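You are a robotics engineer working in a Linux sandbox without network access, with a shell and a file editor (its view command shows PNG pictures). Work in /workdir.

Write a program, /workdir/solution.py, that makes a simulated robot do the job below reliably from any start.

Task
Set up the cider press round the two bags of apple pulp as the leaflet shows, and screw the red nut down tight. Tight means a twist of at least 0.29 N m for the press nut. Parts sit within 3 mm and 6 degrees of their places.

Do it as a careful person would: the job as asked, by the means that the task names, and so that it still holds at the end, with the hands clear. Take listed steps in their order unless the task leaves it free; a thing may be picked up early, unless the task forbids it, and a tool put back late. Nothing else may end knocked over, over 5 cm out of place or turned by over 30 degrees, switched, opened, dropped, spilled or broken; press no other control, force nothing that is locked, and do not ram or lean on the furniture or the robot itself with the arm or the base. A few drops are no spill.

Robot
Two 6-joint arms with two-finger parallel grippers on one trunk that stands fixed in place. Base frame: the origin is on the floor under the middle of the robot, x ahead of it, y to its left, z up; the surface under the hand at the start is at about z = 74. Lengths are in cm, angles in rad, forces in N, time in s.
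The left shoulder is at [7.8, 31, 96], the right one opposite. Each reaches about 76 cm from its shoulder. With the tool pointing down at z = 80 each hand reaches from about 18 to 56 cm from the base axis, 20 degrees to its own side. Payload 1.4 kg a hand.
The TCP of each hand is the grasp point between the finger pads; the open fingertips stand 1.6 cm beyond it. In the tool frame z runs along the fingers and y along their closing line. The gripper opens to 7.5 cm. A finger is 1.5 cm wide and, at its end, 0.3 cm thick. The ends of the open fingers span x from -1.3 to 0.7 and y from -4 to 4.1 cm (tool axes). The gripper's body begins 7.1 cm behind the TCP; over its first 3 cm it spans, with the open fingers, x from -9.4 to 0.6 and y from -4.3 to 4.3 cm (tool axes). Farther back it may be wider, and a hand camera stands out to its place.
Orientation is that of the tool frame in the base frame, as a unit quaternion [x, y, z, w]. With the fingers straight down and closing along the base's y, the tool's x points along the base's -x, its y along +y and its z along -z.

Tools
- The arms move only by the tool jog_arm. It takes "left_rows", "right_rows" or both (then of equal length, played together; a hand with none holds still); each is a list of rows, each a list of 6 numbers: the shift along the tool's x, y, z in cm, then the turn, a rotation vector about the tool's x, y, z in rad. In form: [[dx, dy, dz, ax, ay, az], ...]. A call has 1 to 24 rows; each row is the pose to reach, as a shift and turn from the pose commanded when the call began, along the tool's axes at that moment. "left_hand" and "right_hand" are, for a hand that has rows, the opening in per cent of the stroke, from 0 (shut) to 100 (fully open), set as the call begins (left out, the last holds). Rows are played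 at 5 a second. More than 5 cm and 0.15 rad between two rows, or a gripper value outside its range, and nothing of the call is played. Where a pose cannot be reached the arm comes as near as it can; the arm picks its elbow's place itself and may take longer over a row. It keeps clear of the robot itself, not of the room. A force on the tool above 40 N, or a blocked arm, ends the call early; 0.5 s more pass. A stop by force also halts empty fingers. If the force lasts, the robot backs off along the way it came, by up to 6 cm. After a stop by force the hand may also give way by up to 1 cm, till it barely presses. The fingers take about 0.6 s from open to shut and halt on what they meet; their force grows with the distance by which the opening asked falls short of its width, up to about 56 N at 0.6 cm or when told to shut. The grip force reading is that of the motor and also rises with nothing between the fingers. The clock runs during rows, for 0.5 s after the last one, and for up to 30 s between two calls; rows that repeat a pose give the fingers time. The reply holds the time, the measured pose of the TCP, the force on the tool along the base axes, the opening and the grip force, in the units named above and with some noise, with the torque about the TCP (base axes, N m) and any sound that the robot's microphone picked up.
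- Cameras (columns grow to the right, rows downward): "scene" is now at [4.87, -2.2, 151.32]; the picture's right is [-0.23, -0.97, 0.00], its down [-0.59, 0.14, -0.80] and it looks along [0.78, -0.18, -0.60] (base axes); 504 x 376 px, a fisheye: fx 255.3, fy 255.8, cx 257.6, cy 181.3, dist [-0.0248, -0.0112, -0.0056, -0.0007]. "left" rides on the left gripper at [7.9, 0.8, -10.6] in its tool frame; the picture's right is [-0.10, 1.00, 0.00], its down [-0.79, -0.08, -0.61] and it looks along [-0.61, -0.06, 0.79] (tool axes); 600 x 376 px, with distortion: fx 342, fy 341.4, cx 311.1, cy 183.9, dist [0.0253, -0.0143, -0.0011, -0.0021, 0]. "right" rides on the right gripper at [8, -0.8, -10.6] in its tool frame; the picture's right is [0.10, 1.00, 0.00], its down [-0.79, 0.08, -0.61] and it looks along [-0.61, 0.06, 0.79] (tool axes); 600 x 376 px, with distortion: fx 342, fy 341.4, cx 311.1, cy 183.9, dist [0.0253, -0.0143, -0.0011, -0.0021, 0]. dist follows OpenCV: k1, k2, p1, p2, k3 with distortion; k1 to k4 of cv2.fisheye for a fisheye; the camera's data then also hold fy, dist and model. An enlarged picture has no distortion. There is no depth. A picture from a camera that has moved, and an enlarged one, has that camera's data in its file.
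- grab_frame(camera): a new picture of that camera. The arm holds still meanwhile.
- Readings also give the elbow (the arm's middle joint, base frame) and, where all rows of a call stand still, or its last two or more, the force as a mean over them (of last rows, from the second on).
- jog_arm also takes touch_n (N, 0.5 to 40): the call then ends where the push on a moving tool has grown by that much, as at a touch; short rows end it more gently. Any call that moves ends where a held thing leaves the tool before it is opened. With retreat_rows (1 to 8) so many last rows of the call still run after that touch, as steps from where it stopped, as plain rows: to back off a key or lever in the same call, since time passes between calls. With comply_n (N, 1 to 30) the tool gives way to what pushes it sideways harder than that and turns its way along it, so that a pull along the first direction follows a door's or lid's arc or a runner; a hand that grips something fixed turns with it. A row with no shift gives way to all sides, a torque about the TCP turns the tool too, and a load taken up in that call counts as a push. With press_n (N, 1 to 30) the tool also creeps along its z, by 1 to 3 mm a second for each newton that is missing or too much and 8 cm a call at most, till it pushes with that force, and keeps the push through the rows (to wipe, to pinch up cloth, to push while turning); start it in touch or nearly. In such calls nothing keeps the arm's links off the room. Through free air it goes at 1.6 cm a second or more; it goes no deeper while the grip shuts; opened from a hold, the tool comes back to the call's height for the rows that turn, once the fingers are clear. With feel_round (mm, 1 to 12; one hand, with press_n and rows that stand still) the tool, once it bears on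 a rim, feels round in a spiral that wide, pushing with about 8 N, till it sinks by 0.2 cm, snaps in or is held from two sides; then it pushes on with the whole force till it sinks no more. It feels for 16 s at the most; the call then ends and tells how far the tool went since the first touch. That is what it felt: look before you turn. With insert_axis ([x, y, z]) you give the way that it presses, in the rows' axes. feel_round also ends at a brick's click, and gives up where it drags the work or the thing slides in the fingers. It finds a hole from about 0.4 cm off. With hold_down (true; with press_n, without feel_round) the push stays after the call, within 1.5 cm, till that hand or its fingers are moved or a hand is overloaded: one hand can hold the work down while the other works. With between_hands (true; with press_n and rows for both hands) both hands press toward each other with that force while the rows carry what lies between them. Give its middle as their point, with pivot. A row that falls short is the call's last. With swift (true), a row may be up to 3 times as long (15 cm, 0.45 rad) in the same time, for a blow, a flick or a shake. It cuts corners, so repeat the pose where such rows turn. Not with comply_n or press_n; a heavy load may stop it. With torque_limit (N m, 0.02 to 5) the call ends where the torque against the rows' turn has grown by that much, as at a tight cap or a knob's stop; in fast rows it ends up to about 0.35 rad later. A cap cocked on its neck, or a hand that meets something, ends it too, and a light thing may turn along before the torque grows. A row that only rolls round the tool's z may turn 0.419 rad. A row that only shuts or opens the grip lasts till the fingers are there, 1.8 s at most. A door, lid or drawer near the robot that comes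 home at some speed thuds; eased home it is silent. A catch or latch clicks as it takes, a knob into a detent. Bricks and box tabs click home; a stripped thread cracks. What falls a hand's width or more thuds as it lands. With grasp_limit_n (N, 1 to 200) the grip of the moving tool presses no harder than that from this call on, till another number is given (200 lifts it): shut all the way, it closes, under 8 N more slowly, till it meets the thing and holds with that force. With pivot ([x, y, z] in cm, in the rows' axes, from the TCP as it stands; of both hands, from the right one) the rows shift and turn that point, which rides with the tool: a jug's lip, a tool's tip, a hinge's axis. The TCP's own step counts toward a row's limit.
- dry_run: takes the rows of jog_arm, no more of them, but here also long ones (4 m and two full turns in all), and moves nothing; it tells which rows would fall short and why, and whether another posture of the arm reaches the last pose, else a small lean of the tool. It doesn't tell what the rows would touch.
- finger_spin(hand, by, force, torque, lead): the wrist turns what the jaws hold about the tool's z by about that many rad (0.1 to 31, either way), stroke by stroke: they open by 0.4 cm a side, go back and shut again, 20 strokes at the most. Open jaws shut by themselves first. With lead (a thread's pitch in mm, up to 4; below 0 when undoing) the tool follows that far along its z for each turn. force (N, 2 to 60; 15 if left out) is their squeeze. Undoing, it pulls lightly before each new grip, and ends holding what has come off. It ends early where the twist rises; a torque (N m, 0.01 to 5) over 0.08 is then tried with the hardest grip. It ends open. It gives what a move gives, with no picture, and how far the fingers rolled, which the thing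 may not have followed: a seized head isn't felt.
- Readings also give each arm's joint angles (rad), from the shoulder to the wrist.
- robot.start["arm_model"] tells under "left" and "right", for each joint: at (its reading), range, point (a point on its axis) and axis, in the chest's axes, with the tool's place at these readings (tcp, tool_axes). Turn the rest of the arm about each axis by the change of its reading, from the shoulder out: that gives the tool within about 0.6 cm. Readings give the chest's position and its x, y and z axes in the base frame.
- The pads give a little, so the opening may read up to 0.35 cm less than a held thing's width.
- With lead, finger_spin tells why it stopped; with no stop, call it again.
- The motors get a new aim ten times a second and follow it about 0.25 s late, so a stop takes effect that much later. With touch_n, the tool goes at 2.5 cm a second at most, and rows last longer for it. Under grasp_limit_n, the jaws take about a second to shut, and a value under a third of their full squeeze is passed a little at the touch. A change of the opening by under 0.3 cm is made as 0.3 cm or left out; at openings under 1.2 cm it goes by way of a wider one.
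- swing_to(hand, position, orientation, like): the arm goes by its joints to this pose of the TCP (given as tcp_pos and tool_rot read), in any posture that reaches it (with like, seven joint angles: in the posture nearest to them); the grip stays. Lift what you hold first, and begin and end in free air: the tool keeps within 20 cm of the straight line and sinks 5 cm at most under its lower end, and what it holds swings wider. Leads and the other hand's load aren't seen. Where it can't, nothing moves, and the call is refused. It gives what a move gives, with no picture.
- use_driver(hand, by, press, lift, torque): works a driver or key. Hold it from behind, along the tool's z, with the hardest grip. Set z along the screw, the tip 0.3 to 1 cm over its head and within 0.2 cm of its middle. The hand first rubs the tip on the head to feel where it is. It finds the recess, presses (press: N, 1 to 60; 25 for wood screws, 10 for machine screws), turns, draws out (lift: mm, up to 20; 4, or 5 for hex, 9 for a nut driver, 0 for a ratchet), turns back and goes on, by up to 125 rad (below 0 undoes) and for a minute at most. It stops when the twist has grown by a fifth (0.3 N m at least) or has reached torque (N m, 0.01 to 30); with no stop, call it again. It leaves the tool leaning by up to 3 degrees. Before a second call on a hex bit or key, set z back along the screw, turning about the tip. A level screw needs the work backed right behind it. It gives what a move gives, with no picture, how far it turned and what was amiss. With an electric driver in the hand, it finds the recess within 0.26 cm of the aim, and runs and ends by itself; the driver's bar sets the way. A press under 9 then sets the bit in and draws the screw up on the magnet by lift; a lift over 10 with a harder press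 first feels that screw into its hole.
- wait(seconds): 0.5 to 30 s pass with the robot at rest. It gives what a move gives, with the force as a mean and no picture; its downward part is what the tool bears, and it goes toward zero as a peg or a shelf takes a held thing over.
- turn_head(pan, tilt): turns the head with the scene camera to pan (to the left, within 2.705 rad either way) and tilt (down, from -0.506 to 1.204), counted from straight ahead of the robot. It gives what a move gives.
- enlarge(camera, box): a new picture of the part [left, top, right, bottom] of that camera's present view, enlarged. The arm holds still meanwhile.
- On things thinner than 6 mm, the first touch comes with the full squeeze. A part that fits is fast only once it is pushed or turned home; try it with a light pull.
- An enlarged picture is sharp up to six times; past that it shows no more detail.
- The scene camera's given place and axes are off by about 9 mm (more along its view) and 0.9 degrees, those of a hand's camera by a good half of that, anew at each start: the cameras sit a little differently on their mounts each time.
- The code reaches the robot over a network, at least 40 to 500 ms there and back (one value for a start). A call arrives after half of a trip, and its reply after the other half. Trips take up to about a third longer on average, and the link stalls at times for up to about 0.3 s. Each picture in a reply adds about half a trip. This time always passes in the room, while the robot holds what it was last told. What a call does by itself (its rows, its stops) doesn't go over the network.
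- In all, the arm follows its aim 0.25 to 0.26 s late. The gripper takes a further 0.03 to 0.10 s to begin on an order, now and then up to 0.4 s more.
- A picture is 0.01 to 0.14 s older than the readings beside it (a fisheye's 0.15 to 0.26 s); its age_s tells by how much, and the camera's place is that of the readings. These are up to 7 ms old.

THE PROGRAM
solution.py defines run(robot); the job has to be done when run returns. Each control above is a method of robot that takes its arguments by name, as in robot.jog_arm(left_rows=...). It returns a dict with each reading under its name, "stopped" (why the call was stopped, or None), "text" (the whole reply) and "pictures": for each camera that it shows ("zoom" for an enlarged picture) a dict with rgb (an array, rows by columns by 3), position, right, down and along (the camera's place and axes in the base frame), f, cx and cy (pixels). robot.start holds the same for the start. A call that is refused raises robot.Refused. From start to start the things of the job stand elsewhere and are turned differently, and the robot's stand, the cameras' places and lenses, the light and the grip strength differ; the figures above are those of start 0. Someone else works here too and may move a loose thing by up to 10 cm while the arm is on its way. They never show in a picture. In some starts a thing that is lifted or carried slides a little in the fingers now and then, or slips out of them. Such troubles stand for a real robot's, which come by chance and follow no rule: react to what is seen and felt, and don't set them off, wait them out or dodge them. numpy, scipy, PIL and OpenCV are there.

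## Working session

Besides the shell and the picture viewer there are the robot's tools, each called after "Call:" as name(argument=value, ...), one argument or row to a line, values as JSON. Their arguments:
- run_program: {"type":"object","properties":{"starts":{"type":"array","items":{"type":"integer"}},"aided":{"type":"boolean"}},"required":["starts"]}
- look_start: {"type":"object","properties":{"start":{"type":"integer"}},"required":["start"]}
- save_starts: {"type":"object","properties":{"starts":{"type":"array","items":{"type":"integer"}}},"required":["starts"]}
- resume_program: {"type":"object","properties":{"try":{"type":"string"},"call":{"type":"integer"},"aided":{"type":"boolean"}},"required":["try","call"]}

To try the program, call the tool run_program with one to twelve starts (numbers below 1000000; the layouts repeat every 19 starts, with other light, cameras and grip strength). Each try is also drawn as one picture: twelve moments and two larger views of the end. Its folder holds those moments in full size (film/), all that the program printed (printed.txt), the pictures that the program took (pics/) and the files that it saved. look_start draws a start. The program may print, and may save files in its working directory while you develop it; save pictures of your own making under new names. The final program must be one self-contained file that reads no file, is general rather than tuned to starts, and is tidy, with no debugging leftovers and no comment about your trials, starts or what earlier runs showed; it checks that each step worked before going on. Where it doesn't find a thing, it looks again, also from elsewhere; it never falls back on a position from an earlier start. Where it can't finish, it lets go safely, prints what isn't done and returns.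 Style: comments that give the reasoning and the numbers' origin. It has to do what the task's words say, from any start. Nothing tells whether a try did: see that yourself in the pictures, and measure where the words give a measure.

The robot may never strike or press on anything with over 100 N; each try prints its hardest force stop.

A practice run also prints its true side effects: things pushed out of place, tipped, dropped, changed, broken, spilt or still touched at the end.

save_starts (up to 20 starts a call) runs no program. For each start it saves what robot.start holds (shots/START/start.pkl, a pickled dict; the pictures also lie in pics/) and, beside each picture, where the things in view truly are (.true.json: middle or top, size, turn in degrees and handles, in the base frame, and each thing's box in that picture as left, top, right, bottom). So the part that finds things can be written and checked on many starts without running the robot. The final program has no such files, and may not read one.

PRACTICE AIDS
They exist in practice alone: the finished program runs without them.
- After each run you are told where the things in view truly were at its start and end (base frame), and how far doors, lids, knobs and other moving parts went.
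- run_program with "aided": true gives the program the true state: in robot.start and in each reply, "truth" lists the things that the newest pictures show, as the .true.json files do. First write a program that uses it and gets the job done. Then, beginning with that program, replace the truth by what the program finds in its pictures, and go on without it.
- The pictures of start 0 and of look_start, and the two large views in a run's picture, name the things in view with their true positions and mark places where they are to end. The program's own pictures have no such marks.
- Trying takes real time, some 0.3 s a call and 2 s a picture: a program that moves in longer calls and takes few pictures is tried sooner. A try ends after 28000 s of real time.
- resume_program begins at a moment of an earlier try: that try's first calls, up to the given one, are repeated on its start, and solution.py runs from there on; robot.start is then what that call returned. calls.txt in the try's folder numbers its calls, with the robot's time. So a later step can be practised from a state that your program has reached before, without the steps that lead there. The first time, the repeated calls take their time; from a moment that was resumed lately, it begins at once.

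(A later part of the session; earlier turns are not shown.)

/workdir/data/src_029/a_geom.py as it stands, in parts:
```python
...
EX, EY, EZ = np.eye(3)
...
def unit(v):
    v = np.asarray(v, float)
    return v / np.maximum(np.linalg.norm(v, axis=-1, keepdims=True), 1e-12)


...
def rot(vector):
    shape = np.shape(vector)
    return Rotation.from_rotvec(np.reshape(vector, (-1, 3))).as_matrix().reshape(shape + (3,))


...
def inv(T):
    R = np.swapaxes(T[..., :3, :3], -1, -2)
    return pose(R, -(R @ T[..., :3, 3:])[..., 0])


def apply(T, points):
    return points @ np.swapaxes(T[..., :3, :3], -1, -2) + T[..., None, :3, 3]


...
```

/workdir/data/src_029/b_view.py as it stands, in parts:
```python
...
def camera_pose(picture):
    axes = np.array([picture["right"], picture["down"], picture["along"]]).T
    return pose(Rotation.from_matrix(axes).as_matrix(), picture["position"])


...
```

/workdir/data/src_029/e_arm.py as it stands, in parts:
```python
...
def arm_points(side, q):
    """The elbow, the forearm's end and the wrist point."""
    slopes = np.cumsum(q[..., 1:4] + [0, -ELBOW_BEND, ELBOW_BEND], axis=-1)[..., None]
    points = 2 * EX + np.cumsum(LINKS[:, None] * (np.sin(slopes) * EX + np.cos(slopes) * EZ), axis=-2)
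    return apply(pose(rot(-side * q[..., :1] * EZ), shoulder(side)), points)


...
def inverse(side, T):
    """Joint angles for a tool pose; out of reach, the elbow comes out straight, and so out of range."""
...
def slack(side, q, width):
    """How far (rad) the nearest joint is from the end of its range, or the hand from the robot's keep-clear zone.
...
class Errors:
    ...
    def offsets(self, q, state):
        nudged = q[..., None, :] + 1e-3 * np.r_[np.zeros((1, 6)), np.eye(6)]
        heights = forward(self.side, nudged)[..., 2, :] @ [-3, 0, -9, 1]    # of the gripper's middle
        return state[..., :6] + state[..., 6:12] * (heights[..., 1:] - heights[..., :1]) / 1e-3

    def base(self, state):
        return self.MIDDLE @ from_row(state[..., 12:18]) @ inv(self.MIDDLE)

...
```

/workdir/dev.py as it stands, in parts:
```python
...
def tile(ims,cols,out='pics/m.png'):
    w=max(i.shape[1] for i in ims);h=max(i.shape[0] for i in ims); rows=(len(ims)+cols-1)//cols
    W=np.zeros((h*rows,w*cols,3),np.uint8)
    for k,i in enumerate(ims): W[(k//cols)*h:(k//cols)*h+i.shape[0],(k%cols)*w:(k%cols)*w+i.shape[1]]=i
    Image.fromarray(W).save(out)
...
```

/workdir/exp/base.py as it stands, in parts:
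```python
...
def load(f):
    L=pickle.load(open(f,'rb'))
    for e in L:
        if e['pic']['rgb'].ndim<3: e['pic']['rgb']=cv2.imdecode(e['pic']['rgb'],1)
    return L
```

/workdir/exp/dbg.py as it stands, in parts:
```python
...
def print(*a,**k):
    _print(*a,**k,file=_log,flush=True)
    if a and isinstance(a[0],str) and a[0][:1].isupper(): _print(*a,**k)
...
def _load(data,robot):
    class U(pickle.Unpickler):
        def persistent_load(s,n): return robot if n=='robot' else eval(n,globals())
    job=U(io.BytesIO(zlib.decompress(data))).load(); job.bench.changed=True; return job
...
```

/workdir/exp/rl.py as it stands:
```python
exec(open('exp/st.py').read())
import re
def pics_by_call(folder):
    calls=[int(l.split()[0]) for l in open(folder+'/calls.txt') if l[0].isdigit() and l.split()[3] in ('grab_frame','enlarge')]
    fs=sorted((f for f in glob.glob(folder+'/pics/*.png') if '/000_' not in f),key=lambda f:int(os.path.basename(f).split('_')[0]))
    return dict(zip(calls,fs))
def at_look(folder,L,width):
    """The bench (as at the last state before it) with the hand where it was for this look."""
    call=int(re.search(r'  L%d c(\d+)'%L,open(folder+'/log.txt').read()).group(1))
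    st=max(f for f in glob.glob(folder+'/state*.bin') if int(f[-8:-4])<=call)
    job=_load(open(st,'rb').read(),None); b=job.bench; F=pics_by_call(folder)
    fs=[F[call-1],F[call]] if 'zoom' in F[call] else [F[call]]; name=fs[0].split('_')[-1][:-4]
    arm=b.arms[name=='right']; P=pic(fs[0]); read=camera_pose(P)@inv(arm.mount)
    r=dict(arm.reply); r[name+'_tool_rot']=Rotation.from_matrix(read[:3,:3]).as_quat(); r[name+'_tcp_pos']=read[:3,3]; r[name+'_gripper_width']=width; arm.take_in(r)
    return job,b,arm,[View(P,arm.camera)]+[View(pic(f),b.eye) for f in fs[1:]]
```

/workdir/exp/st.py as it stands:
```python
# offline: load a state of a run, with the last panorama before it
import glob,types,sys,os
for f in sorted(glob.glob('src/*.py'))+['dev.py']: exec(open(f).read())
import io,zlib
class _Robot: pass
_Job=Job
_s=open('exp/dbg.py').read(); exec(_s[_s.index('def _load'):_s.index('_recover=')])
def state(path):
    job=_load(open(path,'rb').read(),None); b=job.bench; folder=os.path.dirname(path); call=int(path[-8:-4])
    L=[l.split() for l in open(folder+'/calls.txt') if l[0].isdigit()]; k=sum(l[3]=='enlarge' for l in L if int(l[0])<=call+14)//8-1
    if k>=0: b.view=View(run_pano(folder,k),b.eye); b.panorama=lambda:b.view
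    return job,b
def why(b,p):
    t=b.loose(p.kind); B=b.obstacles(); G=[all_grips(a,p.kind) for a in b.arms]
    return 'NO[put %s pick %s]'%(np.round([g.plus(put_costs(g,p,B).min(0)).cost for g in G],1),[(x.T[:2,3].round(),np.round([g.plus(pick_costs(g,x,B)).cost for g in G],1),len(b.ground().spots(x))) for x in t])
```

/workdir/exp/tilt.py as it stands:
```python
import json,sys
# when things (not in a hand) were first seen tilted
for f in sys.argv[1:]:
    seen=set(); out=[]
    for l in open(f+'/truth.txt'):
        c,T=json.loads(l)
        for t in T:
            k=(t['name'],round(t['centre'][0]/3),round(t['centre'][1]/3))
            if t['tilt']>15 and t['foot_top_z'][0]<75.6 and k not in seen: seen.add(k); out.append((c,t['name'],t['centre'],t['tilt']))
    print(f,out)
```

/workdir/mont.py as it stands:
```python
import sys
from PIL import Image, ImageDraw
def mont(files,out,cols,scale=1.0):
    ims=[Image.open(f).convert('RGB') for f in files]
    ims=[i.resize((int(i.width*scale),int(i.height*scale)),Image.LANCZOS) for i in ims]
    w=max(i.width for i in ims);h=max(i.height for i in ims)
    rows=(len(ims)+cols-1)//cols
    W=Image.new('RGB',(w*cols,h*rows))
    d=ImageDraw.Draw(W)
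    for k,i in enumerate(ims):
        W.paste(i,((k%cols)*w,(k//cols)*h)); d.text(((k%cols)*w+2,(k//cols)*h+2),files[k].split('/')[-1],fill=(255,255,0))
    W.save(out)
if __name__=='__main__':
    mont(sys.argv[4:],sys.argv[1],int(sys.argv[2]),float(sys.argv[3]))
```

Call:
run_program(
  starts=[76,86,89,91,94,79,6,87],
  aided=true,
)

```text
start 76: the program ran to its end; ended at 4230 s after 2228 calls; force stops 0; side effects: none; picture: runs/029_start76/film.png
truly, at the start (base frame, cm): press pan middle [51.5, -9.8, 83.8], turned -87.0 degrees; oak stave middle [48.7, 15.8, 78.9], turned -80.0 degrees; oak stave middle [38.9, 22.2, 78.9], turned 156.0 degrees; oak stave middle [50.9, 21.5, 78.9], turned -156.0 degrees; oak stave middle [44.1, 19.5, 78.9], turned 100.0 degrees; oak stave middle [69.3, 1.9, 78.5], turned -50.0 degrees; oak stave middle [40.5, 11.0, 78.9], turned -90.0 degrees; oak stave middle [46.5, 11.0, 78.9], turned -90.0 degrees; oak stave middle [52.5, 11.0, 78.9], turned -90.0 degrees; oak stave middle [58.5, 11.0, 78.9], turned -90.0 degrees; oak stave middle [64.5, 11.0, 78.9], turned -90.0 degrees; basket hoop middle [59.3, -42.5, 75.3], turned -90.0 degrees; pulp bag middle [60.1, 29.7, 77.6], turned 14.0 degrees; half board middle [46.6, -45.2, 76.1], turned -90.0 degrees; press block middle [39.5, -31.0, 75.9], turned 0.0 degrees; pulp bag middle [45.0, 28.0, 77.6], turned 0.0 degrees
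truly, at the end (base frame, cm): press pan middle [44.8, -9.6, 83.8], turned -87.0 degrees; oak stave middle [46.7, -2.8, 81.8], turned 164.0 degrees; oak stave middle [42.3, -3.0, 81.8], turned -160.0 degrees; oak stave middle [39.3, -14.1, 81.8], turned -50.0 degrees; oak stave middle [38.9, -5.8, 81.8], turned -123.0 degrees; oak stave middle [47.4, -16.2, 81.8], turned -159.0 degrees; oak stave middle [43.0, -16.5, 81.8], turned -15.0 degrees; oak stave middle [37.8, -10.0, 81.8], turned 93.0 degrees; basket hoop middle [44.8, -9.6, 85.7], turned -78.0 degrees; half board middle [48.2, -9.5, 85.5], turned -87.0 degrees; press block middle [44.5, -6.9, 86.9], turned -87.0 degrees; half board middle [41.2, -9.9, 85.5], turned 93.0 degrees; press block middle [44.9, -12.5, 86.9], turned 93.0 degrees; cross block middle [44.9, -9.6, 89.5], turned 93.0 degrees; thrust washer middle [44.8, -9.7, 91.1], turned 22.0 degrees; press nut middle [44.8, -9.6, 93.0], turned -53.0 degrees
Trouble: the stave doesn't go down into its place
Trouble: the stave doesn't go down into its place
Trouble: the nut isn't where it was seen
The press is set up and the nut is tight.
Off: ba0.02 ba0.15 ho0.00 ha0.16 bl0.18 ha0.13 bl0.11 dr0.10 wa0.10
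End calls 2228 real 6212 cpu 603

start 86: the program ran to its end; ended at 3101 s after 1771 calls; force stops 0; side effects: none; picture: runs/029_start86/film.png
truly, at the start (base frame, cm): press pan middle [53.2, -6.0, 83.8], turned -90.0 degrees; oak stave middle [42.3, 26.4, 78.9], turned 154.0 degrees; oak stave middle [30.3, 31.1, 78.5], turned -86.0 degrees; oak stave middle [47.5, 23.0, 78.9], turned -90.0 degrees; oak stave middle [53.5, 23.0, 78.9], turned -90.0 degrees; oak stave middle [56.2, 23.5, 78.9], turned -93.0 degrees; oak stave middle [50.5, 13.9, 78.9], turned 74.0 degrees; oak stave middle [39.2, 19.2, 78.9], turned 167.0 degrees; oak stave middle [46.4, 13.1, 78.9], turned 156.0 degrees; oak stave middle [53.5, 16.0, 78.9], turned -90.0 degrees; oak stave middle [61.5, 13.1, 78.9], turned -164.0 degrees; basket hoop middle [54.3, -37.5, 75.3], turned -90.0 degrees; pulp bag middle [53.4, 32.8, 77.6], turned 99.0 degrees; half board middle [41.6, -40.2, 76.1], turned -90.0 degrees; press block middle [33.2, -24.2, 75.9], turned 172.0 degrees; pulp bag middle [40.0, 33.0, 77.6], turned 0.0 degrees
truly, at the end (base frame, cm): press pan middle [46.1, -6.0, 83.8], turned -92.0 degrees; oak stave middle [40.2, -10.0, 81.8], turned -55.0 degrees; oak stave middle [39.0, -5.8, 81.8], turned -92.0 degrees; oak stave middle [43.7, -12.7, 81.8], turned 160.0 degrees; oak stave middle [40.6, -1.6, 81.8], turned 52.0 degrees; oak stave middle [48.1, -12.8, 81.8], turned -164.0 degrees; basket hoop middle [46.1, -6.0, 85.7], turned -22.0 degrees; half board middle [49.6, -6.1, 85.5], turned -92.0 degrees; press block middle [46.1, -3.3, 86.9], turned 87.0 degrees; half board middle [42.5, -5.9, 85.5], turned 88.0 degrees; press block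 middle [46.0, -8.7, 86.9], turned 88.0 degrees; cross block middle [46.0, -6.0, 89.5], turned 88.0 degrees; thrust washer middle [46.1, -6.0, 91.1], turned -24.0 degrees; press nut middle [46.1, -6.0, 93.0], turned -33.0 degrees; oven tray middle [47.5, -33.5, 74.8], turned -90.0 degrees; oven tray middle [47.5, 25.5, 75.0], turned -90.0 degrees
The press is set up and the nut is tight.
Off: ba0.32 ba0.23 ho0.00 ha0.04 bl0.14 ha0.07 bl0.10 dr0.10 wa0.00
End calls 1771 real 5253 cpu 843

start 89: the program ran to its end; ended at 2098 s after 1029 calls; force stops 0; side effects: none; picture: runs/029_start89/film.png
truly, at the start (base frame, cm): press pan middle [51.7, -15.6, 83.8], turned -94.0 degrees; oak stave middle [44.2, 18.3, 78.9], turned -123.0 degrees; oak stave middle [48.6, 17.1, 78.9], turned -55.0 degrees; oak stave middle [51.9, 14.8, 78.9], turned -90.0 degrees; oak stave middle [37.4, 19.1, 78.9], turned -83.0 degrees; oak stave middle [76.8, 1.7, 78.5], turned 57.0 degrees; oak stave middle [39.9, 7.8, 78.9], turned -90.0 degrees; oak stave middle [45.9, 7.8, 78.9], turned -90.0 degrees; oak stave middle [49.7, 7.2, 78.9], turned 106.0 degrees; oak stave middle [57.9, 7.8, 78.9], turned -90.0 degrees; oak stave middle [61.5, 8.7, 78.9], turned 69.0 degrees; basket hoop middle [59.3, -47.5, 75.3], turned -90.0 degrees; pulp bag middle [59.4, 24.8, 77.6], turned 0.0 degrees; half board middle [46.7, -50.2, 76.1], turned -90.0 degrees; press block middle [39.5, -36.0, 75.9], turned 0.0 degrees; pulp bag middle [44.4, 24.8, 77.6], turned 0.0 degrees
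truly, at the end (base frame, cm): press pan middle [46.0, -15.2, 83.8], turned -95.0 degrees; oak stave middle [48.8, -8.7, 81.8], turned 158.0 degrees; oak stave middle [44.4, -8.3, 81.8], turned 13.0 degrees; oak stave middle [40.6, -10.6, 81.8], turned -131.0 degrees; oak stave middle [52.1, -11.6, 81.8], turned -59.0 degrees; oak stave middle [81.3, -1.3, 74.6], turned 60.0 degrees; oak stave middle [53.1, -15.7, 81.8], turned -94.0 degrees; oak stave middle [43.3, -21.7, 81.8], turned 157.0 degrees; oak stave middle [39.9, -18.9, 81.8], turned -59.0 degrees; oak stave middle [51.4, -19.8, 81.8], turned -131.0 degrees; oak stave middle [47.7, -22.1, 81.8], turned 13.0 degrees; basket hoop middle [59.3, -47.5, 75.3], turned -90.0 degrees; pulp bag middle [49.7, -15.5, 80.6], turned -94.0 degrees; half board middle [46.7, -50.2, 76.1], turned -90.0 degrees; press block middle [39.5, -36.0, 75.9], turned 0.0 degrees; pulp bag middle [42.6, -15.0, 80.6], turned 85.0 degrees
Trouble: the bag isn't where it was seen
Trouble: the stave isn't where it was seen
Trouble: the stave isn't where it was seen
Trouble: the fingers didn't close on the stave
Trouble: no hand can bring a stave to its place
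Trouble: no hand can bring a stave to its place
Trouble: no hand can bring a stave to its place
Trouble: no hand can bring a stave to its place
Trouble: no hand can bring a stave to its place
Giving up: no hand can bring a stave to its place
Not done: 1 x stave not in place; 1 x hoop not in place; 2 x half board not in place; 2 x block not in place; 1 x drilled block not in place; 1 x washer not in place; 1 x nut not in place; the nut isn't tight
Off: ba0.31 ba0.10
End calls 1029 real 4858 cpu 2032

start 91: the program ran to its end; ended at 2431 s after 1143 calls; force stops 0; side effects: none; picture: runs/029_start91/film.png
truly, at the start (base frame, cm): press pan middle [42.1, -7.8, 83.8], turned 86.0 degrees; oak stave middle [33.0, 35.5, 75.9], turned 160.0 degrees; oak stave middle [31.5, 18.0, 78.9], turned -90.0 degrees; oak stave middle [35.6, 20.2, 78.9], turned -108.0 degrees; oak stave middle [43.4, 22.1, 78.9], turned 124.0 degrees; oak stave middle [49.5, 18.0, 78.9], turned -90.0 degrees; oak stave middle [25.5, 11.0, 78.9], turned -90.0 degrees; oak stave middle [40.0, 13.9, 78.9], turned 114.0 degrees; oak stave middle [35.6, 14.6, 78.9], turned 151.0 degrees; oak stave middle [43.5, 11.0, 78.9], turned -90.0 degrees; oak stave middle [52.7, 14.6, 78.9], turned -91.0 degrees; basket hoop middle [44.3, -42.5, 75.3], turned -90.0 degrees; pulp bag middle [45.0, 28.0, 77.6], turned 0.0 degrees; half board middle [31.6, -45.2, 76.1], turned -90.0 degrees; press block middle [24.5, -31.0, 75.9], turned 0.0 degrees; pulp bag middle [30.0, 28.0, 77.6], turned 0.0 degrees
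truly, at the end (base frame, cm): press pan middle [42.1, -7.8, 83.8], turned 86.0 degrees; oak stave middle [36.7, -3.1, 81.8], turned -130.0 degrees; oak stave middle [49.1, -8.3, 81.8], turned -94.0 degrees; oak stave middle [48.1, -4.0, 81.8], turned 122.0 degrees; oak stave middle [34.9, -7.3, 81.8], turned 86.0 degrees; oak stave middle [39.4, -14.4, 81.8], turned -22.0 degrees; oak stave middle [47.5, -12.3, 81.8], turned -130.0 degrees; oak stave middle [40.5, -0.9, 81.8], turned -167.0 degrees; oak stave middle [44.8, -1.2, 81.8], turned 157.0 degrees; oak stave middle [43.8, -14.6, 81.8], turned -167.0 degrees; oak stave middle [36.1, -11.5, 81.8], turned -58.0 degrees; basket hoop middle [42.2, -7.7, 85.7], turned 128.0 degrees; pulp bag middle [45.3, -8.1, 80.5], turned -94.0 degrees; half board middle [45.6, -8.0, 85.5], turned -94.0 degrees; press block middle [24.6, -31.1, 75.9], turned 0.0 degrees; pulp bag middle [38.9, -7.3, 80.6], turned 84.0 degrees
Trouble: the right arm was stopped: stopped in row 1 (right hand): the arm was blocked (forearm on something outside); the commanded pose is now the measured one
Trouble: the right arm was stopped: stopped in row 2 (right hand): the arm was blocked; the commanded pose is now the measured one
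Trouble: the stave isn't where it was seen
Trouble: the stave isn't where it was seen
Trouble: the right arm was stopped: stopped in row 9 (right hand): the held thing left the tool; the commanded pose is now the measured one
Trouble: the right arm fell short
Trouble: the half board isn't in the fingers as it was
Trouble: the half board isn't in the fingers as it was
Trouble: the half board isn't in the fingers as it was
Trouble: no hand can bring a half board to its place
Giving up: no hand can bring a half board to its place
Crash Traceback (most recent call last):
  File "solution.py", line 2627, in run
    try: _run(robot)
         ~~~~^^^^^^^
  File "solution.py", line 2526, in run
    job.leave(arm)
    ~~~~~~~~~^^^^^
  File "solution.py", line 2509, in leave
    set_down(bench, arm)
    ~~~~~~~~^^^^^^^^^^^^
  File "solution.py", line 2282, in set_down
    lower(arm, raised(arm.hand.T, -height), -0.7, -np.inf)
    ~~~~~^^^^^^^^^^^^^^^^^^^^^^^^^^^^^^^^^^^^^^^^^^^^^^^^^
  File "solution.py", line 2590, in g
    r=f(*a,**k); show(r,*a); return r
                 ~~~~^^^^^^
TypeError: <lambda>() missing 1 required positional argument: 'w'

Off: ba0.20 ba0.33 ho0.14 ha0.06
End calls 1143 real 4019 cpu 876

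start 94: the program ran to its end; ended at 1592 s after 1048 calls; force stops 0; side effects: none; picture: runs/029_start94/film.png
truly, at the start (base frame, cm): press pan middle [32.2, -8.6, 83.8], turned -88.0 degrees; oak stave middle [20.4, 22.3, 78.9], turned 59.0 degrees; oak stave middle [26.5, 18.0, 78.9], turned -90.0 degrees; oak stave middle [29.9, 20.0, 78.9], turned -70.0 degrees; oak stave middle [37.2, 22.7, 78.9], turned 160.0 degrees; oak stave middle [44.5, 18.0, 78.9], turned -90.0 degrees; oak stave middle [20.5, 11.0, 78.9], turned -90.0 degrees; oak stave middle [26.5, 11.0, 78.9], turned -90.0 degrees; oak stave middle [23.6, 12.2, 78.9], turned 98.0 degrees; oak stave middle [38.5, 11.0, 78.9], turned -90.0 degrees; oak stave middle [46.9, 13.3, 78.9], turned -30.0 degrees; basket hoop middle [39.3, -42.5, 75.3], turned -90.0 degrees; pulp bag middle [40.0, 28.0, 77.6], turned 0.0 degrees; half board middle [26.6, -45.2, 76.1], turned -90.0 degrees; press block middle [19.5, -31.0, 75.9], turned 0.0 degrees; pulp bag middle [25.0, 28.0, 77.6], turned 0.0 degrees
truly, at the end (base frame, cm): press pan middle [32.0, -14.4, 83.8], turned -91.0 degrees; oak stave middle [24.9, -14.2, 81.8], turned 89.0 degrees; oak stave middle [39.1, -14.4, 81.8], turned -91.0 degrees; oak stave middle [37.6, -18.7, 81.8], turned -127.0 degrees; oak stave middle [37.8, -10.4, 81.8], turned 125.0 degrees; oak stave middle [29.9, -7.6, 81.8], turned 17.0 degrees; oak stave middle [34.1, -21.1, 81.8], turned -163.0 degrees; oak stave middle [26.2, -18.5, 81.8], turned 125.0 degrees; oak stave middle [29.6, -21.1, 81.8], turned -19.0 degrees; oak stave middle [26.4, -10.0, 81.8], turned -127.0 degrees; oak stave middle [34.4, -7.7, 81.8], turned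 -20.0 degrees; basket hoop middle [31.9, -14.4, 85.7], turned 18.0 degrees; pulp bag middle [35.4, -14.5, 80.5], turned -91.0 degrees; half board middle [35.4, -14.5, 85.5], turned -91.0 degrees; press block middle [19.5, -31.0, 75.9], turned 0.0 degrees; pulp bag middle [28.7, -14.4, 80.5], turned 88.0 degrees
Trouble: the pan has been moved
Trouble: no hand can bring a block to its place
Trouble: no hand can bring a block to its place
Trouble: no hand can bring a block to its place
Trouble: no hand can bring a block to its place
Trouble: no hand can bring a block to its place
Giving up: no hand can bring a block to its place
Not done: 1 x block not in place; 1 x drilled block not in place; 1 x washer not in place; 1 x nut not in place; the nut isn't tight
Off: ba0.04 ba0.12 ho0.10 ha0.14
End calls 1048 real 3055 cpu 534

start 79: the program ran to its end; ended at 3429 s after 1891 calls; force stops 0; side effects: none; picture: runs/029_start79/film.png
truly, at the start (base frame, cm): press pan middle [56.7, 0.0, 83.8], turned -94.0 degrees; oak stave middle [44.4, 25.4, 78.9], turned -15.0 degrees; oak stave middle [40.6, 37.7, 78.9], turned 47.0 degrees; oak stave middle [38.1, 30.6, 78.9], turned 68.0 degrees; oak stave middle [58.5, 28.0, 78.9], turned -90.0 degrees; oak stave middle [64.5, 28.0, 78.9], turned -90.0 degrees; oak stave middle [43.5, 20.2, 78.9], turned -91.0 degrees; oak stave middle [46.5, 21.0, 78.9], turned -90.0 degrees; oak stave middle [54.8, 20.8, 78.9], turned 110.0 degrees; oak stave middle [49.5, 19.5, 78.9], turned -70.0 degrees; oak stave middle [71.0, 15.3, 78.5], turned -177.0 degrees; basket hoop middle [59.3, -32.5, 75.3], turned -90.0 degrees; pulp bag middle [61.5, 34.3, 77.6], turned 174.0 degrees; half board middle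 [46.6, -35.2, 76.1], turned -90.0 degrees; press block middle [39.5, -21.0, 75.9], turned 0.0 degrees; pulp bag middle [51.3, 41.7, 77.6], turned -5.0 degrees
truly, at the end (base frame, cm): press pan middle [46.8, -0.4, 83.8], turned -96.0 degrees; oak stave middle [45.4, 6.6, 81.8], turned 12.0 degrees; oak stave middle [40.7, -3.9, 81.8], turned -60.0 degrees; oak stave middle [39.7, 0.4, 81.8], turned -96.0 degrees; oak stave middle [48.2, -7.3, 81.8], turned 12.0 degrees; oak stave middle [52.1, -5.1, 81.8], turned -132.0 degrees; oak stave middle [49.7, 6.1, 81.8], turned 156.0 degrees; oak stave middle [41.5, 4.3, 81.8], turned -132.0 degrees; basket hoop middle [46.7, -0.4, 85.7], turned -26.0 degrees; half board middle [50.2, -0.8, 85.5], turned -96.0 degrees; press block middle [47.0, 2.5, 86.9], turned -95.0 degrees; half board middle [43.3, 0.0, 85.5], turned 84.0 degrees; press block middle [46.3, -3.2, 86.9], turned 83.0 degrees; cross block middle [46.8, -0.2, 89.5], turned 83.0 degrees; thrust washer middle [46.7, -0.4, 91.1], turned -28.0 degrees; press nut middle [46.8, -0.4, 93.0], turned 16.0 degrees
Trouble: the half board isn't where it was seen
The press is set up and the nut is tight.
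Off: ba0.19 ba0.19 ho0.10 ha0.12 bl0.15 ha0.04 bl0.21 dr0.20
End calls 1891 real 5341 cpu 572

start 6: the program ran to its end; ended at 3074 s after 1562 calls; force stops 0; side effects: none; picture: runs/029_start6/film.png
truly, at the start (base frame, cm): press pan middle [42.9, 4.4, 83.8], turned -92.0 degrees; oak stave middle [31.5, 37.2, 78.9], turned 155.0 degrees; oak stave middle [42.8, 39.3, 78.9], turned -100.0 degrees; oak stave middle [41.9, 51.4, 78.5], turned -111.0 degrees; oak stave middle [38.8, 38.7, 78.9], turned 13.0 degrees; oak stave middle [52.7, 32.2, 78.9], turned -91.0 degrees; oak stave middle [28.6, 25.5, 78.9], turned -91.0 degrees; oak stave middle [34.6, 25.4, 78.9], turned -91.0 degrees; oak stave middle [40.6, 25.3, 78.9], turned -91.0 degrees; oak stave middle [44.0, 26.8, 78.9], turned -114.0 degrees; oak stave middle [63.7, 19.0, 78.5], turned 93.0 degrees; basket hoop middle [49.3, -27.5, 75.3], turned -90.0 degrees; pulp bag middle [49.7, 41.5, 77.6], turned 64.0 degrees; half board middle [36.6, -30.2, 76.1], turned -90.0 degrees; press block middle [29.5, -16.0, 75.9], turned 0.0 degrees; pulp bag middle [30.0, 44.5, 77.6], turned 169.0 degrees
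truly, at the end (base frame, cm): press pan middle [39.3, 0.8, 83.8], turned -98.0 degrees; oak stave middle [33.1, -2.5, 81.8], turned 119.0 degrees; oak stave middle [38.0, 7.8, 81.8], turned -170.0 degrees; oak stave middle [40.6, -6.2, 81.8], turned 11.0 degrees; oak stave middle [34.2, 5.7, 81.8], turned -133.0 degrees; oak stave middle [42.4, 7.2, 81.8], turned 155.0 degrees; oak stave middle [36.3, -5.6, 81.8], turned 154.0 degrees; oak stave middle [32.3, 1.8, 81.8], turned 82.0 degrees; basket hoop middle [39.3, 0.6, 85.7], turned -88.0 degrees; half board middle [35.9, 1.3, 85.5], turned 83.0 degrees; press block middle [39.1, -1.9, 86.9], turned -97.0 degrees; pulp bag middle [42.8, 0.3, 80.5], turned -98.0 degrees; half board middle [42.9, 0.5, 85.5], turned -97.0 degrees; press block middle [39.7, 3.6, 86.9], turned 83.0 degrees; cross block middle [39.3, 0.9, 89.5], turned 82.0 degrees; thrust washer middle [39.4, 0.8, 91.1], turned -12.0 degrees
The press is set up and the nut is tight.
Off: ba0.14 ba0.04 ho0.20 ha0.11 bl0.20 ha0.21 bl0.03 dr0.10
End calls 1562 real 4701 cpu 457

start 87: the program ran to its end; ended at 3078 s after 1923 calls; force stops 0; side effects: none; picture: runs/029_start87/film.png
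truly, at the start (base frame, cm): press pan middle [46.4, -10.5, 83.8], turned -87.0 degrees; oak stave middle [31.8, 27.2, 78.9], turned -28.0 degrees; oak stave middle [48.5, 19.7, 78.9], turned -134.0 degrees; oak stave middle [36.5, 15.7, 78.9], turned 96.0 degrees; oak stave middle [37.3, 24.5, 78.9], turned 120.0 degrees; oak stave middle [71.7, 6.1, 78.5], turned 124.0 degrees; oak stave middle [30.8, 9.2, 78.9], turned 87.0 degrees; oak stave middle [48.5, 12.1, 78.9], turned -95.0 degrees; oak stave middle [45.3, 11.6, 78.9], turned -89.0 degrees; oak stave middle [51.3, 11.7, 78.9], turned -89.0 degrees; oak stave middle [57.3, 11.7, 78.9], turned -89.0 degrees; basket hoop middle [54.3, -42.5, 75.3], turned -90.0 degrees; pulp bag middle [54.9, 30.0, 77.6], turned -51.0 degrees; half board middle [41.6, -45.2, 76.1], turned -90.0 degrees; press block middle [34.5, -31.0, 75.9], turned 0.0 degrees; pulp bag middle [43.2, 29.0, 77.6], turned -90.0 degrees
truly, at the end (base frame, cm): press pan middle [46.4, -10.5, 83.8], turned -87.0 degrees; oak stave middle [40.4, -6.6, 81.8], turned -123.0 degrees; oak stave middle [48.2, -3.6, 81.8], turned 165.0 degrees; oak stave middle [43.8, -4.0, 81.8], turned 21.0 degrees; oak stave middle [39.3, -10.9, 81.8], turned 93.0 degrees; oak stave middle [44.6, -17.4, 81.8], turned -15.0 degrees; oak stave middle [40.8, -15.1, 81.8], turned -51.0 degrees; oak stave middle [48.9, -17.1, 81.8], turned 20.0 degrees; basket hoop middle [46.4, -10.5, 85.7], turned -15.0 degrees; half board middle [49.9, -10.3, 85.5], turned -87.0 degrees; press block middle [46.2, -7.8, 86.9], turned 92.0 degrees; half board middle [42.6, -10.9, 85.5], turned 92.0 degrees; press block middle [46.6, -13.4, 86.9], turned 93.0 degrees; cross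 block middle [46.5, -10.6, 89.5], turned 92.0 degrees; thrust washer middle [46.4, -10.6, 91.1], turned -18.0 degrees; press nut middle [46.4, -10.5, 93.0], turned 31.0 degrees
Trouble: the half board isn't where it was seen
The press is set up and the nut is tight.
Off: ba0.28 ba0.02 ho0.00 ha0.04 bl0.11 ha0.34 bl0.12
End calls 1923 real 4845 cpu 556
```

```bash
cd /workdir; grep -v "^     " runs/029_start91/log.txt | cut -c1-175 | grep -n -B7 -A5 "was blocked" | head -50; python3 exp/tilt.py runs/029*
```

```text
20-  L12 c84 t225 l 1.00 0.88 hand [-0.04 -0.03 -0.01 -0.04 -0.13 -0.13] bag [ 0.1  -0.22  0.05  0.84 -0.06  0.53] [0.03 0.03 0.08]
21-   rests [ 0.1  -0.22  0.05  0.83 -0.06  0.53]
22-  placed bag 0.24 cm 1.0 deg
23-plan bag right 3.8 3.8 0 [ 23.84 -16.62  77.3 ] -> [44.49 -7.88 80.58] True
24-  L13 c90 t251 r 0.98 0.87 hand [-0.2  -0.1  -0.03  0.09 -0.11  0.21] bag [-0.04 -0.04  0.01  0.    0.02  0.07] [0.07 0.07 0.08]
25-  !! call 91 jog_arm ['the right forearm leant on something, up to 11 N']
26-  L14 c97 t264 r 1.00 0.89 hand [-0.13  0.03 -0.22  0.02 -0.26 -0.  ] bag [-0.   -0.    0.01  0.    0.03  0.09] [0.06 0.06 0.07]
27:  !! call 106 jog_arm ['the right forearm leant on something, up to 34 N', 'stops so far: 1', 'stopped in row 1 (right hand): the arm was blocked (forearm on something outside
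28:Trouble: the right arm was stopped: stopped in row 1 (right hand): the arm was blocked (forearm on something outside); the commanded pose is now the measured one
29-== recover 106
30:  !! call 107 jog_arm ['the right forearm leant on something, up to 21 N', 'stops so far: 2', 'stopped in row 2 (right hand): the arm was blocked; the commanded pose is now th
31-  L15 c107 survey 20 things 0s pan [41.08 -7.64] 85.9 weak []
32:Trouble: the right arm was stopped: stopped in row 2 (right hand): the arm was blocked; the commanded pose is now the measured one
33-== recover 107
34-  !! call 108 jog_arm ['the right forearm leant on something, up to 5 N', 'stops so far: 2']
35-  !! call 109 jog_arm ['stops so far: 2']
36-  L16 c118 survey 20 things 13s pan [41.13 -7.64] 85.8 weak []
37-plan bag right 4.3 4.3 0 [ 23.97 -18.23  77.25] -> [44.53 -7.88 80.58] True
runs/029_start6 []
runs/029_start76 []
runs/029_start79 []
runs/029_start86 [(91, 'pulp bag', [34.4, -9.8, 80.1], 22)]
runs/029_start87 []
runs/029_start89 [(51, 'oak stave', [48.2, 6.8, 78.8], 20), (865, 'oak stave', [48.5, 7.6, 78.7], 23), (924, 'oak stave', [81.3, -1.3, 74.7], 89)]
runs/029_start91 [(1, 'oak stave', [33.0, 35.5, 75.9], 74)]
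runs/029_start94 []
```

```bash
cd /workdir; export OMP_NUM_THREADS=1 OPENBLAS_NUM_THREADS=1; grep -h "leant\|struck" runs/02[5-9]*/log.txt | cut -c1-120 | head -20;  python3 mont.py /tmp/m.png 2 0.7 runs/029_start91/L001.jpg runs/029_start91/L014.jpg runs/029_start91/film/0[23]*; cat > /tmp/a.py <<'E'
exec(open('exp/rl.py').read())
np.set_printoptions(precision=2,suppress=True,linewidth=190)
for L in (13,14):
    job,b,arm,views=at_look('runs/029_start91',L,5.8)
    print(arm.q,arm.read[:3,3],arm.read[:3,2]); print(arm_points(arm.side,arm.q), slack(arm.side,arm.q,5.8))
E
python3 /tmp/a.py
```

```text
  !! call 91 jog_arm ['the right forearm leant on something, up to 11 N']
  !! call 106 jog_arm ['the right forearm leant on something, up to 34 N', 'stops so far: 1', 'stopped in row 1 (right h
  !! call 107 jog_arm ['the right forearm leant on something, up to 21 N', 'stops so far: 2', 'stopped in row 2 (right h
  !! call 108 jog_arm ['the right forearm leant on something, up to 5 N', 'stops so far: 2']
[0.57 0.44 1.9  0.98 1.51 0.06] [ 27.7  -14.59  84.48] [-0.18 -0.04 -0.98]
[[ 17.1  -22.88 119.91]
 [ 35.5  -11.07 107.34]
 [ 34.43 -11.76 100.05]] 0.5539912338623361
[0.57 0.47 1.97 0.79 1.53 0.05] [ 28.78 -14.17  81.22] [-0.1  -0.01 -0.99]
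[[ 17.71 -22.44 119.55]
 [ 34.84 -11.37 104.71]
 [ 34.26 -11.75  97.34]] 0.5475573161788477
```

View /tmp/m.png

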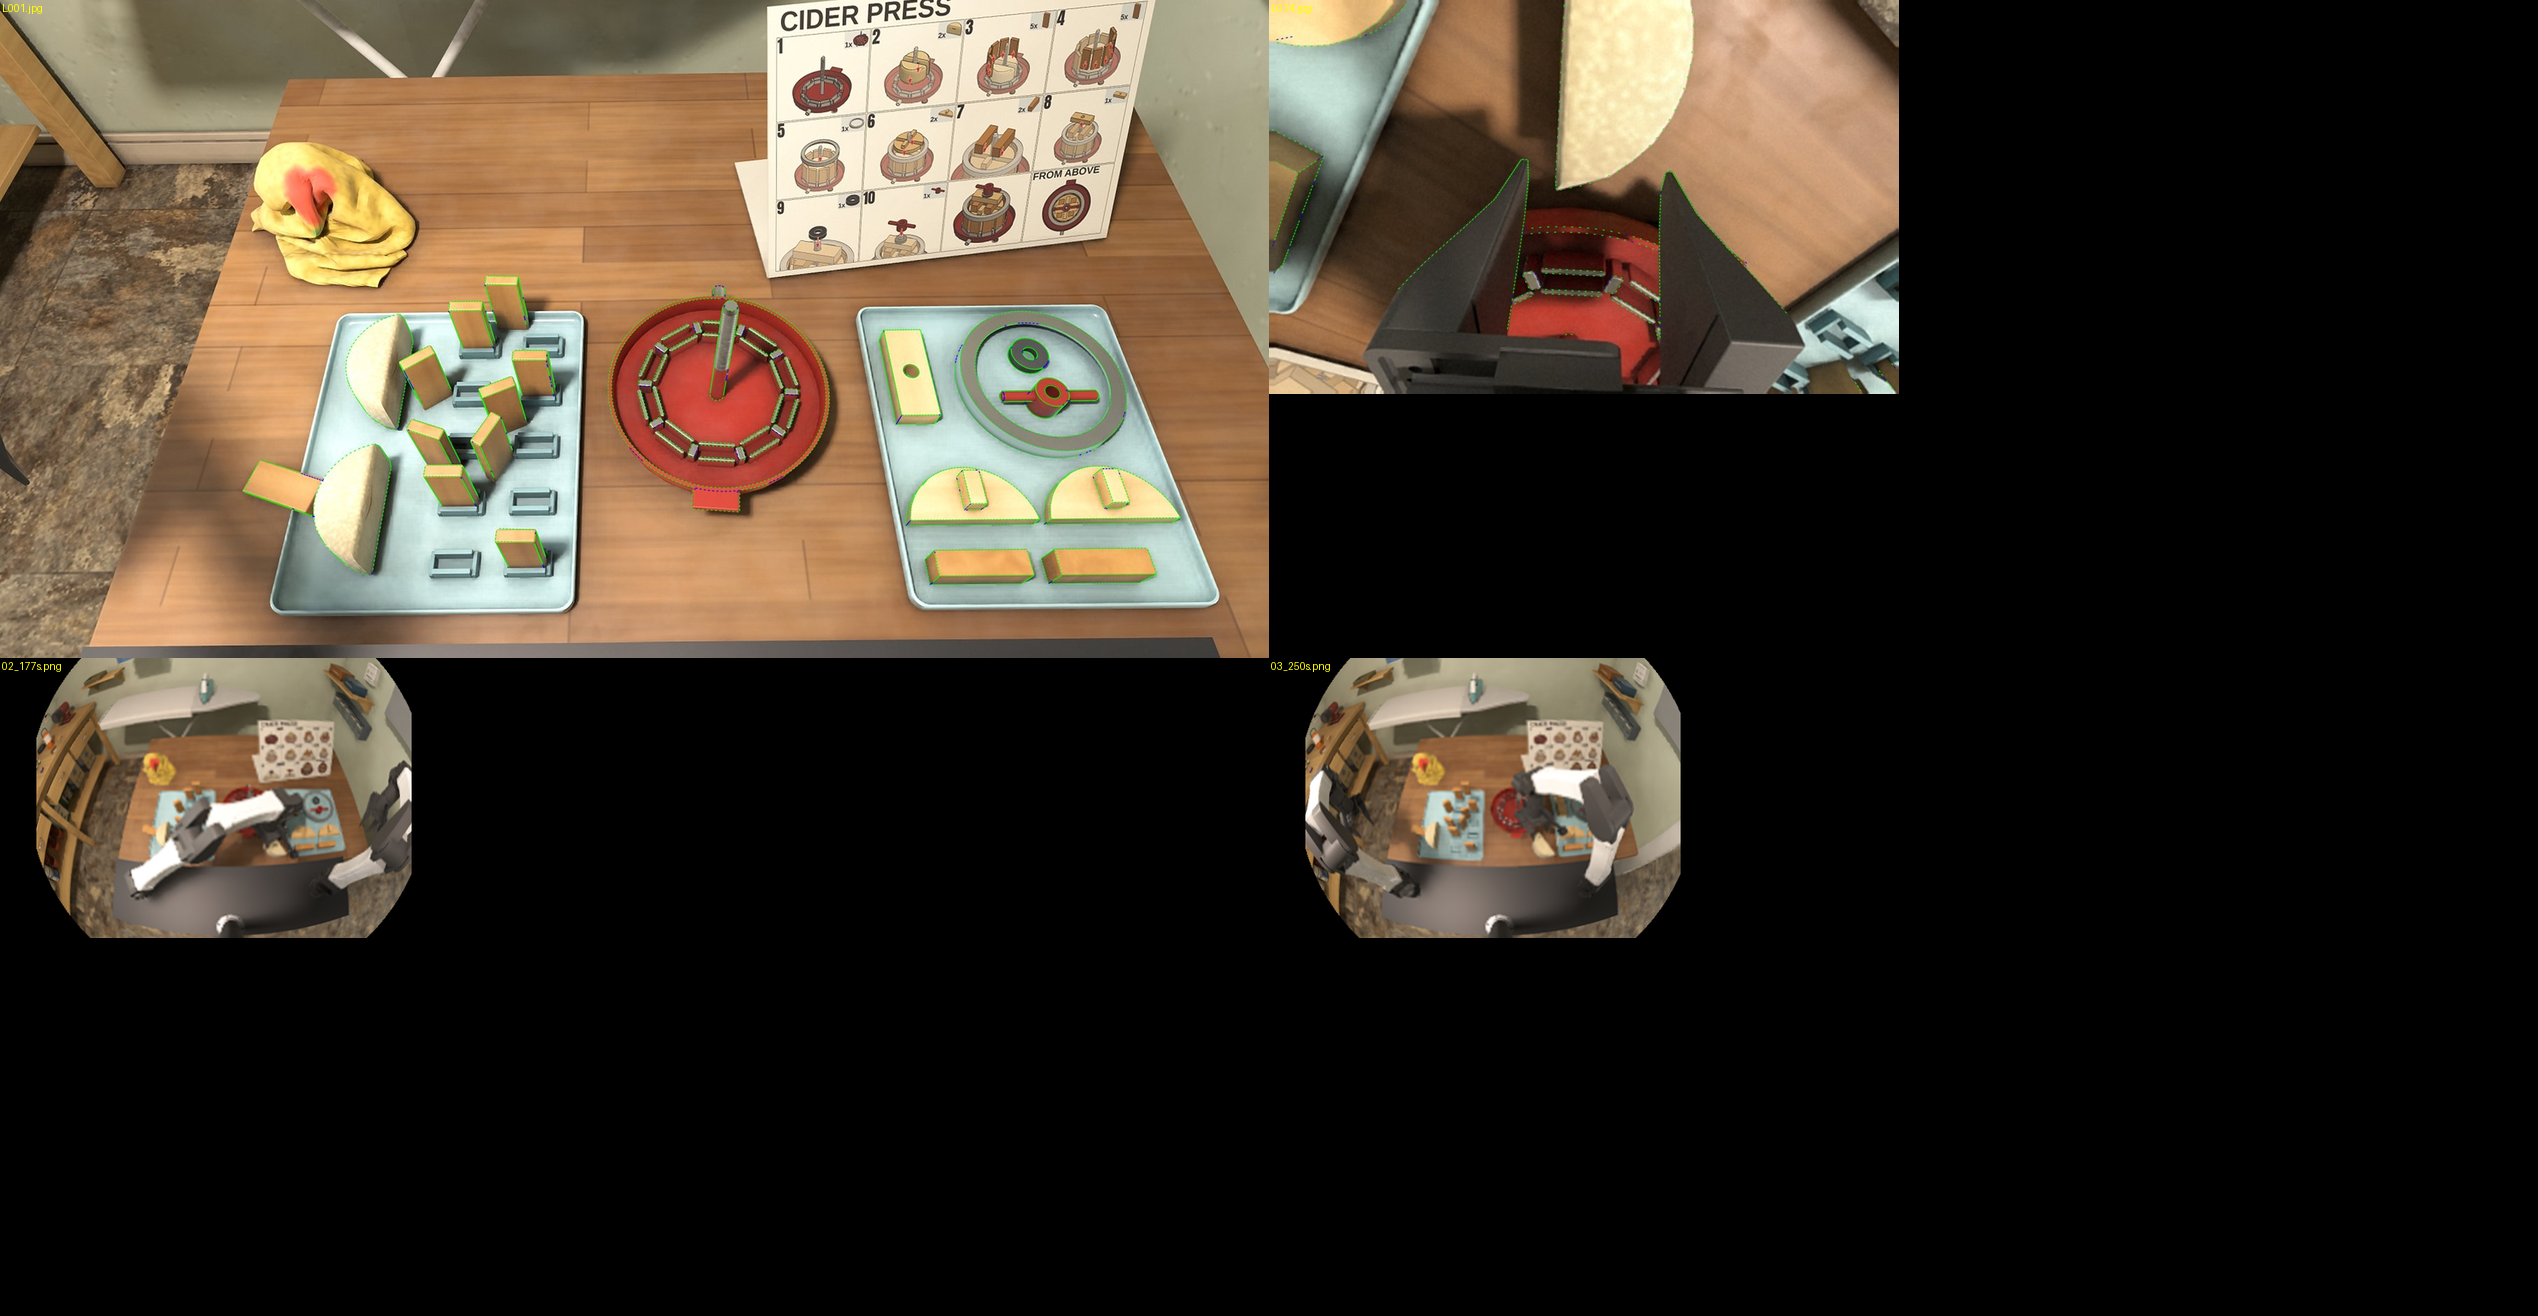

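```bash
cd /workdir; export OMP_NUM_THREADS=1 OPENBLAS_NUM_THREADS=1; cat > /tmp/a.py <<'E'
exec(open('exp/rl.py').read())
np.set_printoptions(precision=2,suppress=True,linewidth=190)
out=[]
for folder in ('runs/029_start91','runs/029_start94','runs/029_start6','runs/029_start87'):
    log=open(folder+'/log.txt').read(); F=pics_by_call(folder)
    sts=sorted(glob.glob(folder+'/state*.bin')); b=_load(open(sts[3],'rb').read(),None).bench
    for c in F:
        if 'zoom' in F[c] and c-1 in F and 'zoom' not in F[c-1]:
            P=json.load(open(F[c-1][:-4]+'.json')); Z=json.load(open(F[c][:-4]+'.json')); arm=b.arms['right' in F[c-1]]
            q=inverse(arm.side,camera_pose(P)@inv(arm.mount)); qt=q+arm.errors.offsets(q,arm.errors.state)
            pts=apply(arm.errors.base(arm.errors.state),arm_points(arm.side,qt))
            s=qt[1:4].sum(); ax=rot(-arm.side*qt[0]*EZ)@np.array([-np.cos(s),0,np.sin(s)])
            p=apply(inv(b.eye.T),np.array([pts[2],pts[2]+7*ax,pts[1]])); uv=p[:,:2]/p[:,2:]*Z['f']+[Z['cx'],Z['cy']]
            w,h=Image.open(F[c]).size
            m=np.minimum(uv[:2],[w,h]-uv[:2]).min()
            if m>20: out.append((m,F[c],b.eye.T,pts,ax,Z))
out.sort(key=lambda o:-o[0]); print(len(out),[(round(o[0]),o[1]) for o in out[:12]])
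ims=[]; seen=[]
for m,f,E,pts,ax,Z in out:
    if any(np.linalg.norm(pts[2]-s)<3 for s in seen): continue
    seen.append(pts[2]); im=np.array(Image.open(f).convert('RGB'))
    pr=lambda P:(lambda p:np.int32(p[:,:2]/p[:,2:]*Z['f']+[Z['cx'],Z['cy']]))(apply(inv(E),np.array(P)))
    cv2.polylines(im,[pr(pts)],False,(255,255,0),1)
    u=unit(np.cross(ax,EZ)); v=np.cross(ax,u)
    for d in (0,3,5,7,9):
        cv2.polylines(im,[pr([pts[2]+d*ax+3*(np.cos(a)*u+np.sin(a)*v) for a in np.linspace(0,6.28,30)])],True,(0,255,255) if d!=7 else (255,0,0),1)
    ims.append(cv2.resize(im,(450,450)))
    if len(ims)==6: break
tile(ims,3,'/tmp/m.png')
E
python3 /tmp/a.py
```

```text
21 [(81, 'runs/029_start6/pics/1041_zoom.png'), (80, 'runs/029_start6/pics/1059_zoom.png'), (77, 'runs/029_start91/pics/881_zoom.png'), (75, 'runs/029_start6/pics/1045_zoom.png'), (72, 'runs/029_start6/pics/768_zoom.png'), (71, 'runs/029_start6/pics/735_zoom.png'), (63, 'runs/029_start6/pics/739_zoom.png'), (59, 'runs/029_start91/pics/548_zoom.png'), (59, 'runs/029_start91/pics/876_zoom.png'), (53, 'runs/029_start91/pics/529_zoom.png'), (48, 'runs/029_start6/pics/807_zoom.png'), (46, 'runs/029_start6/pics/1070_zoom.png')]
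```

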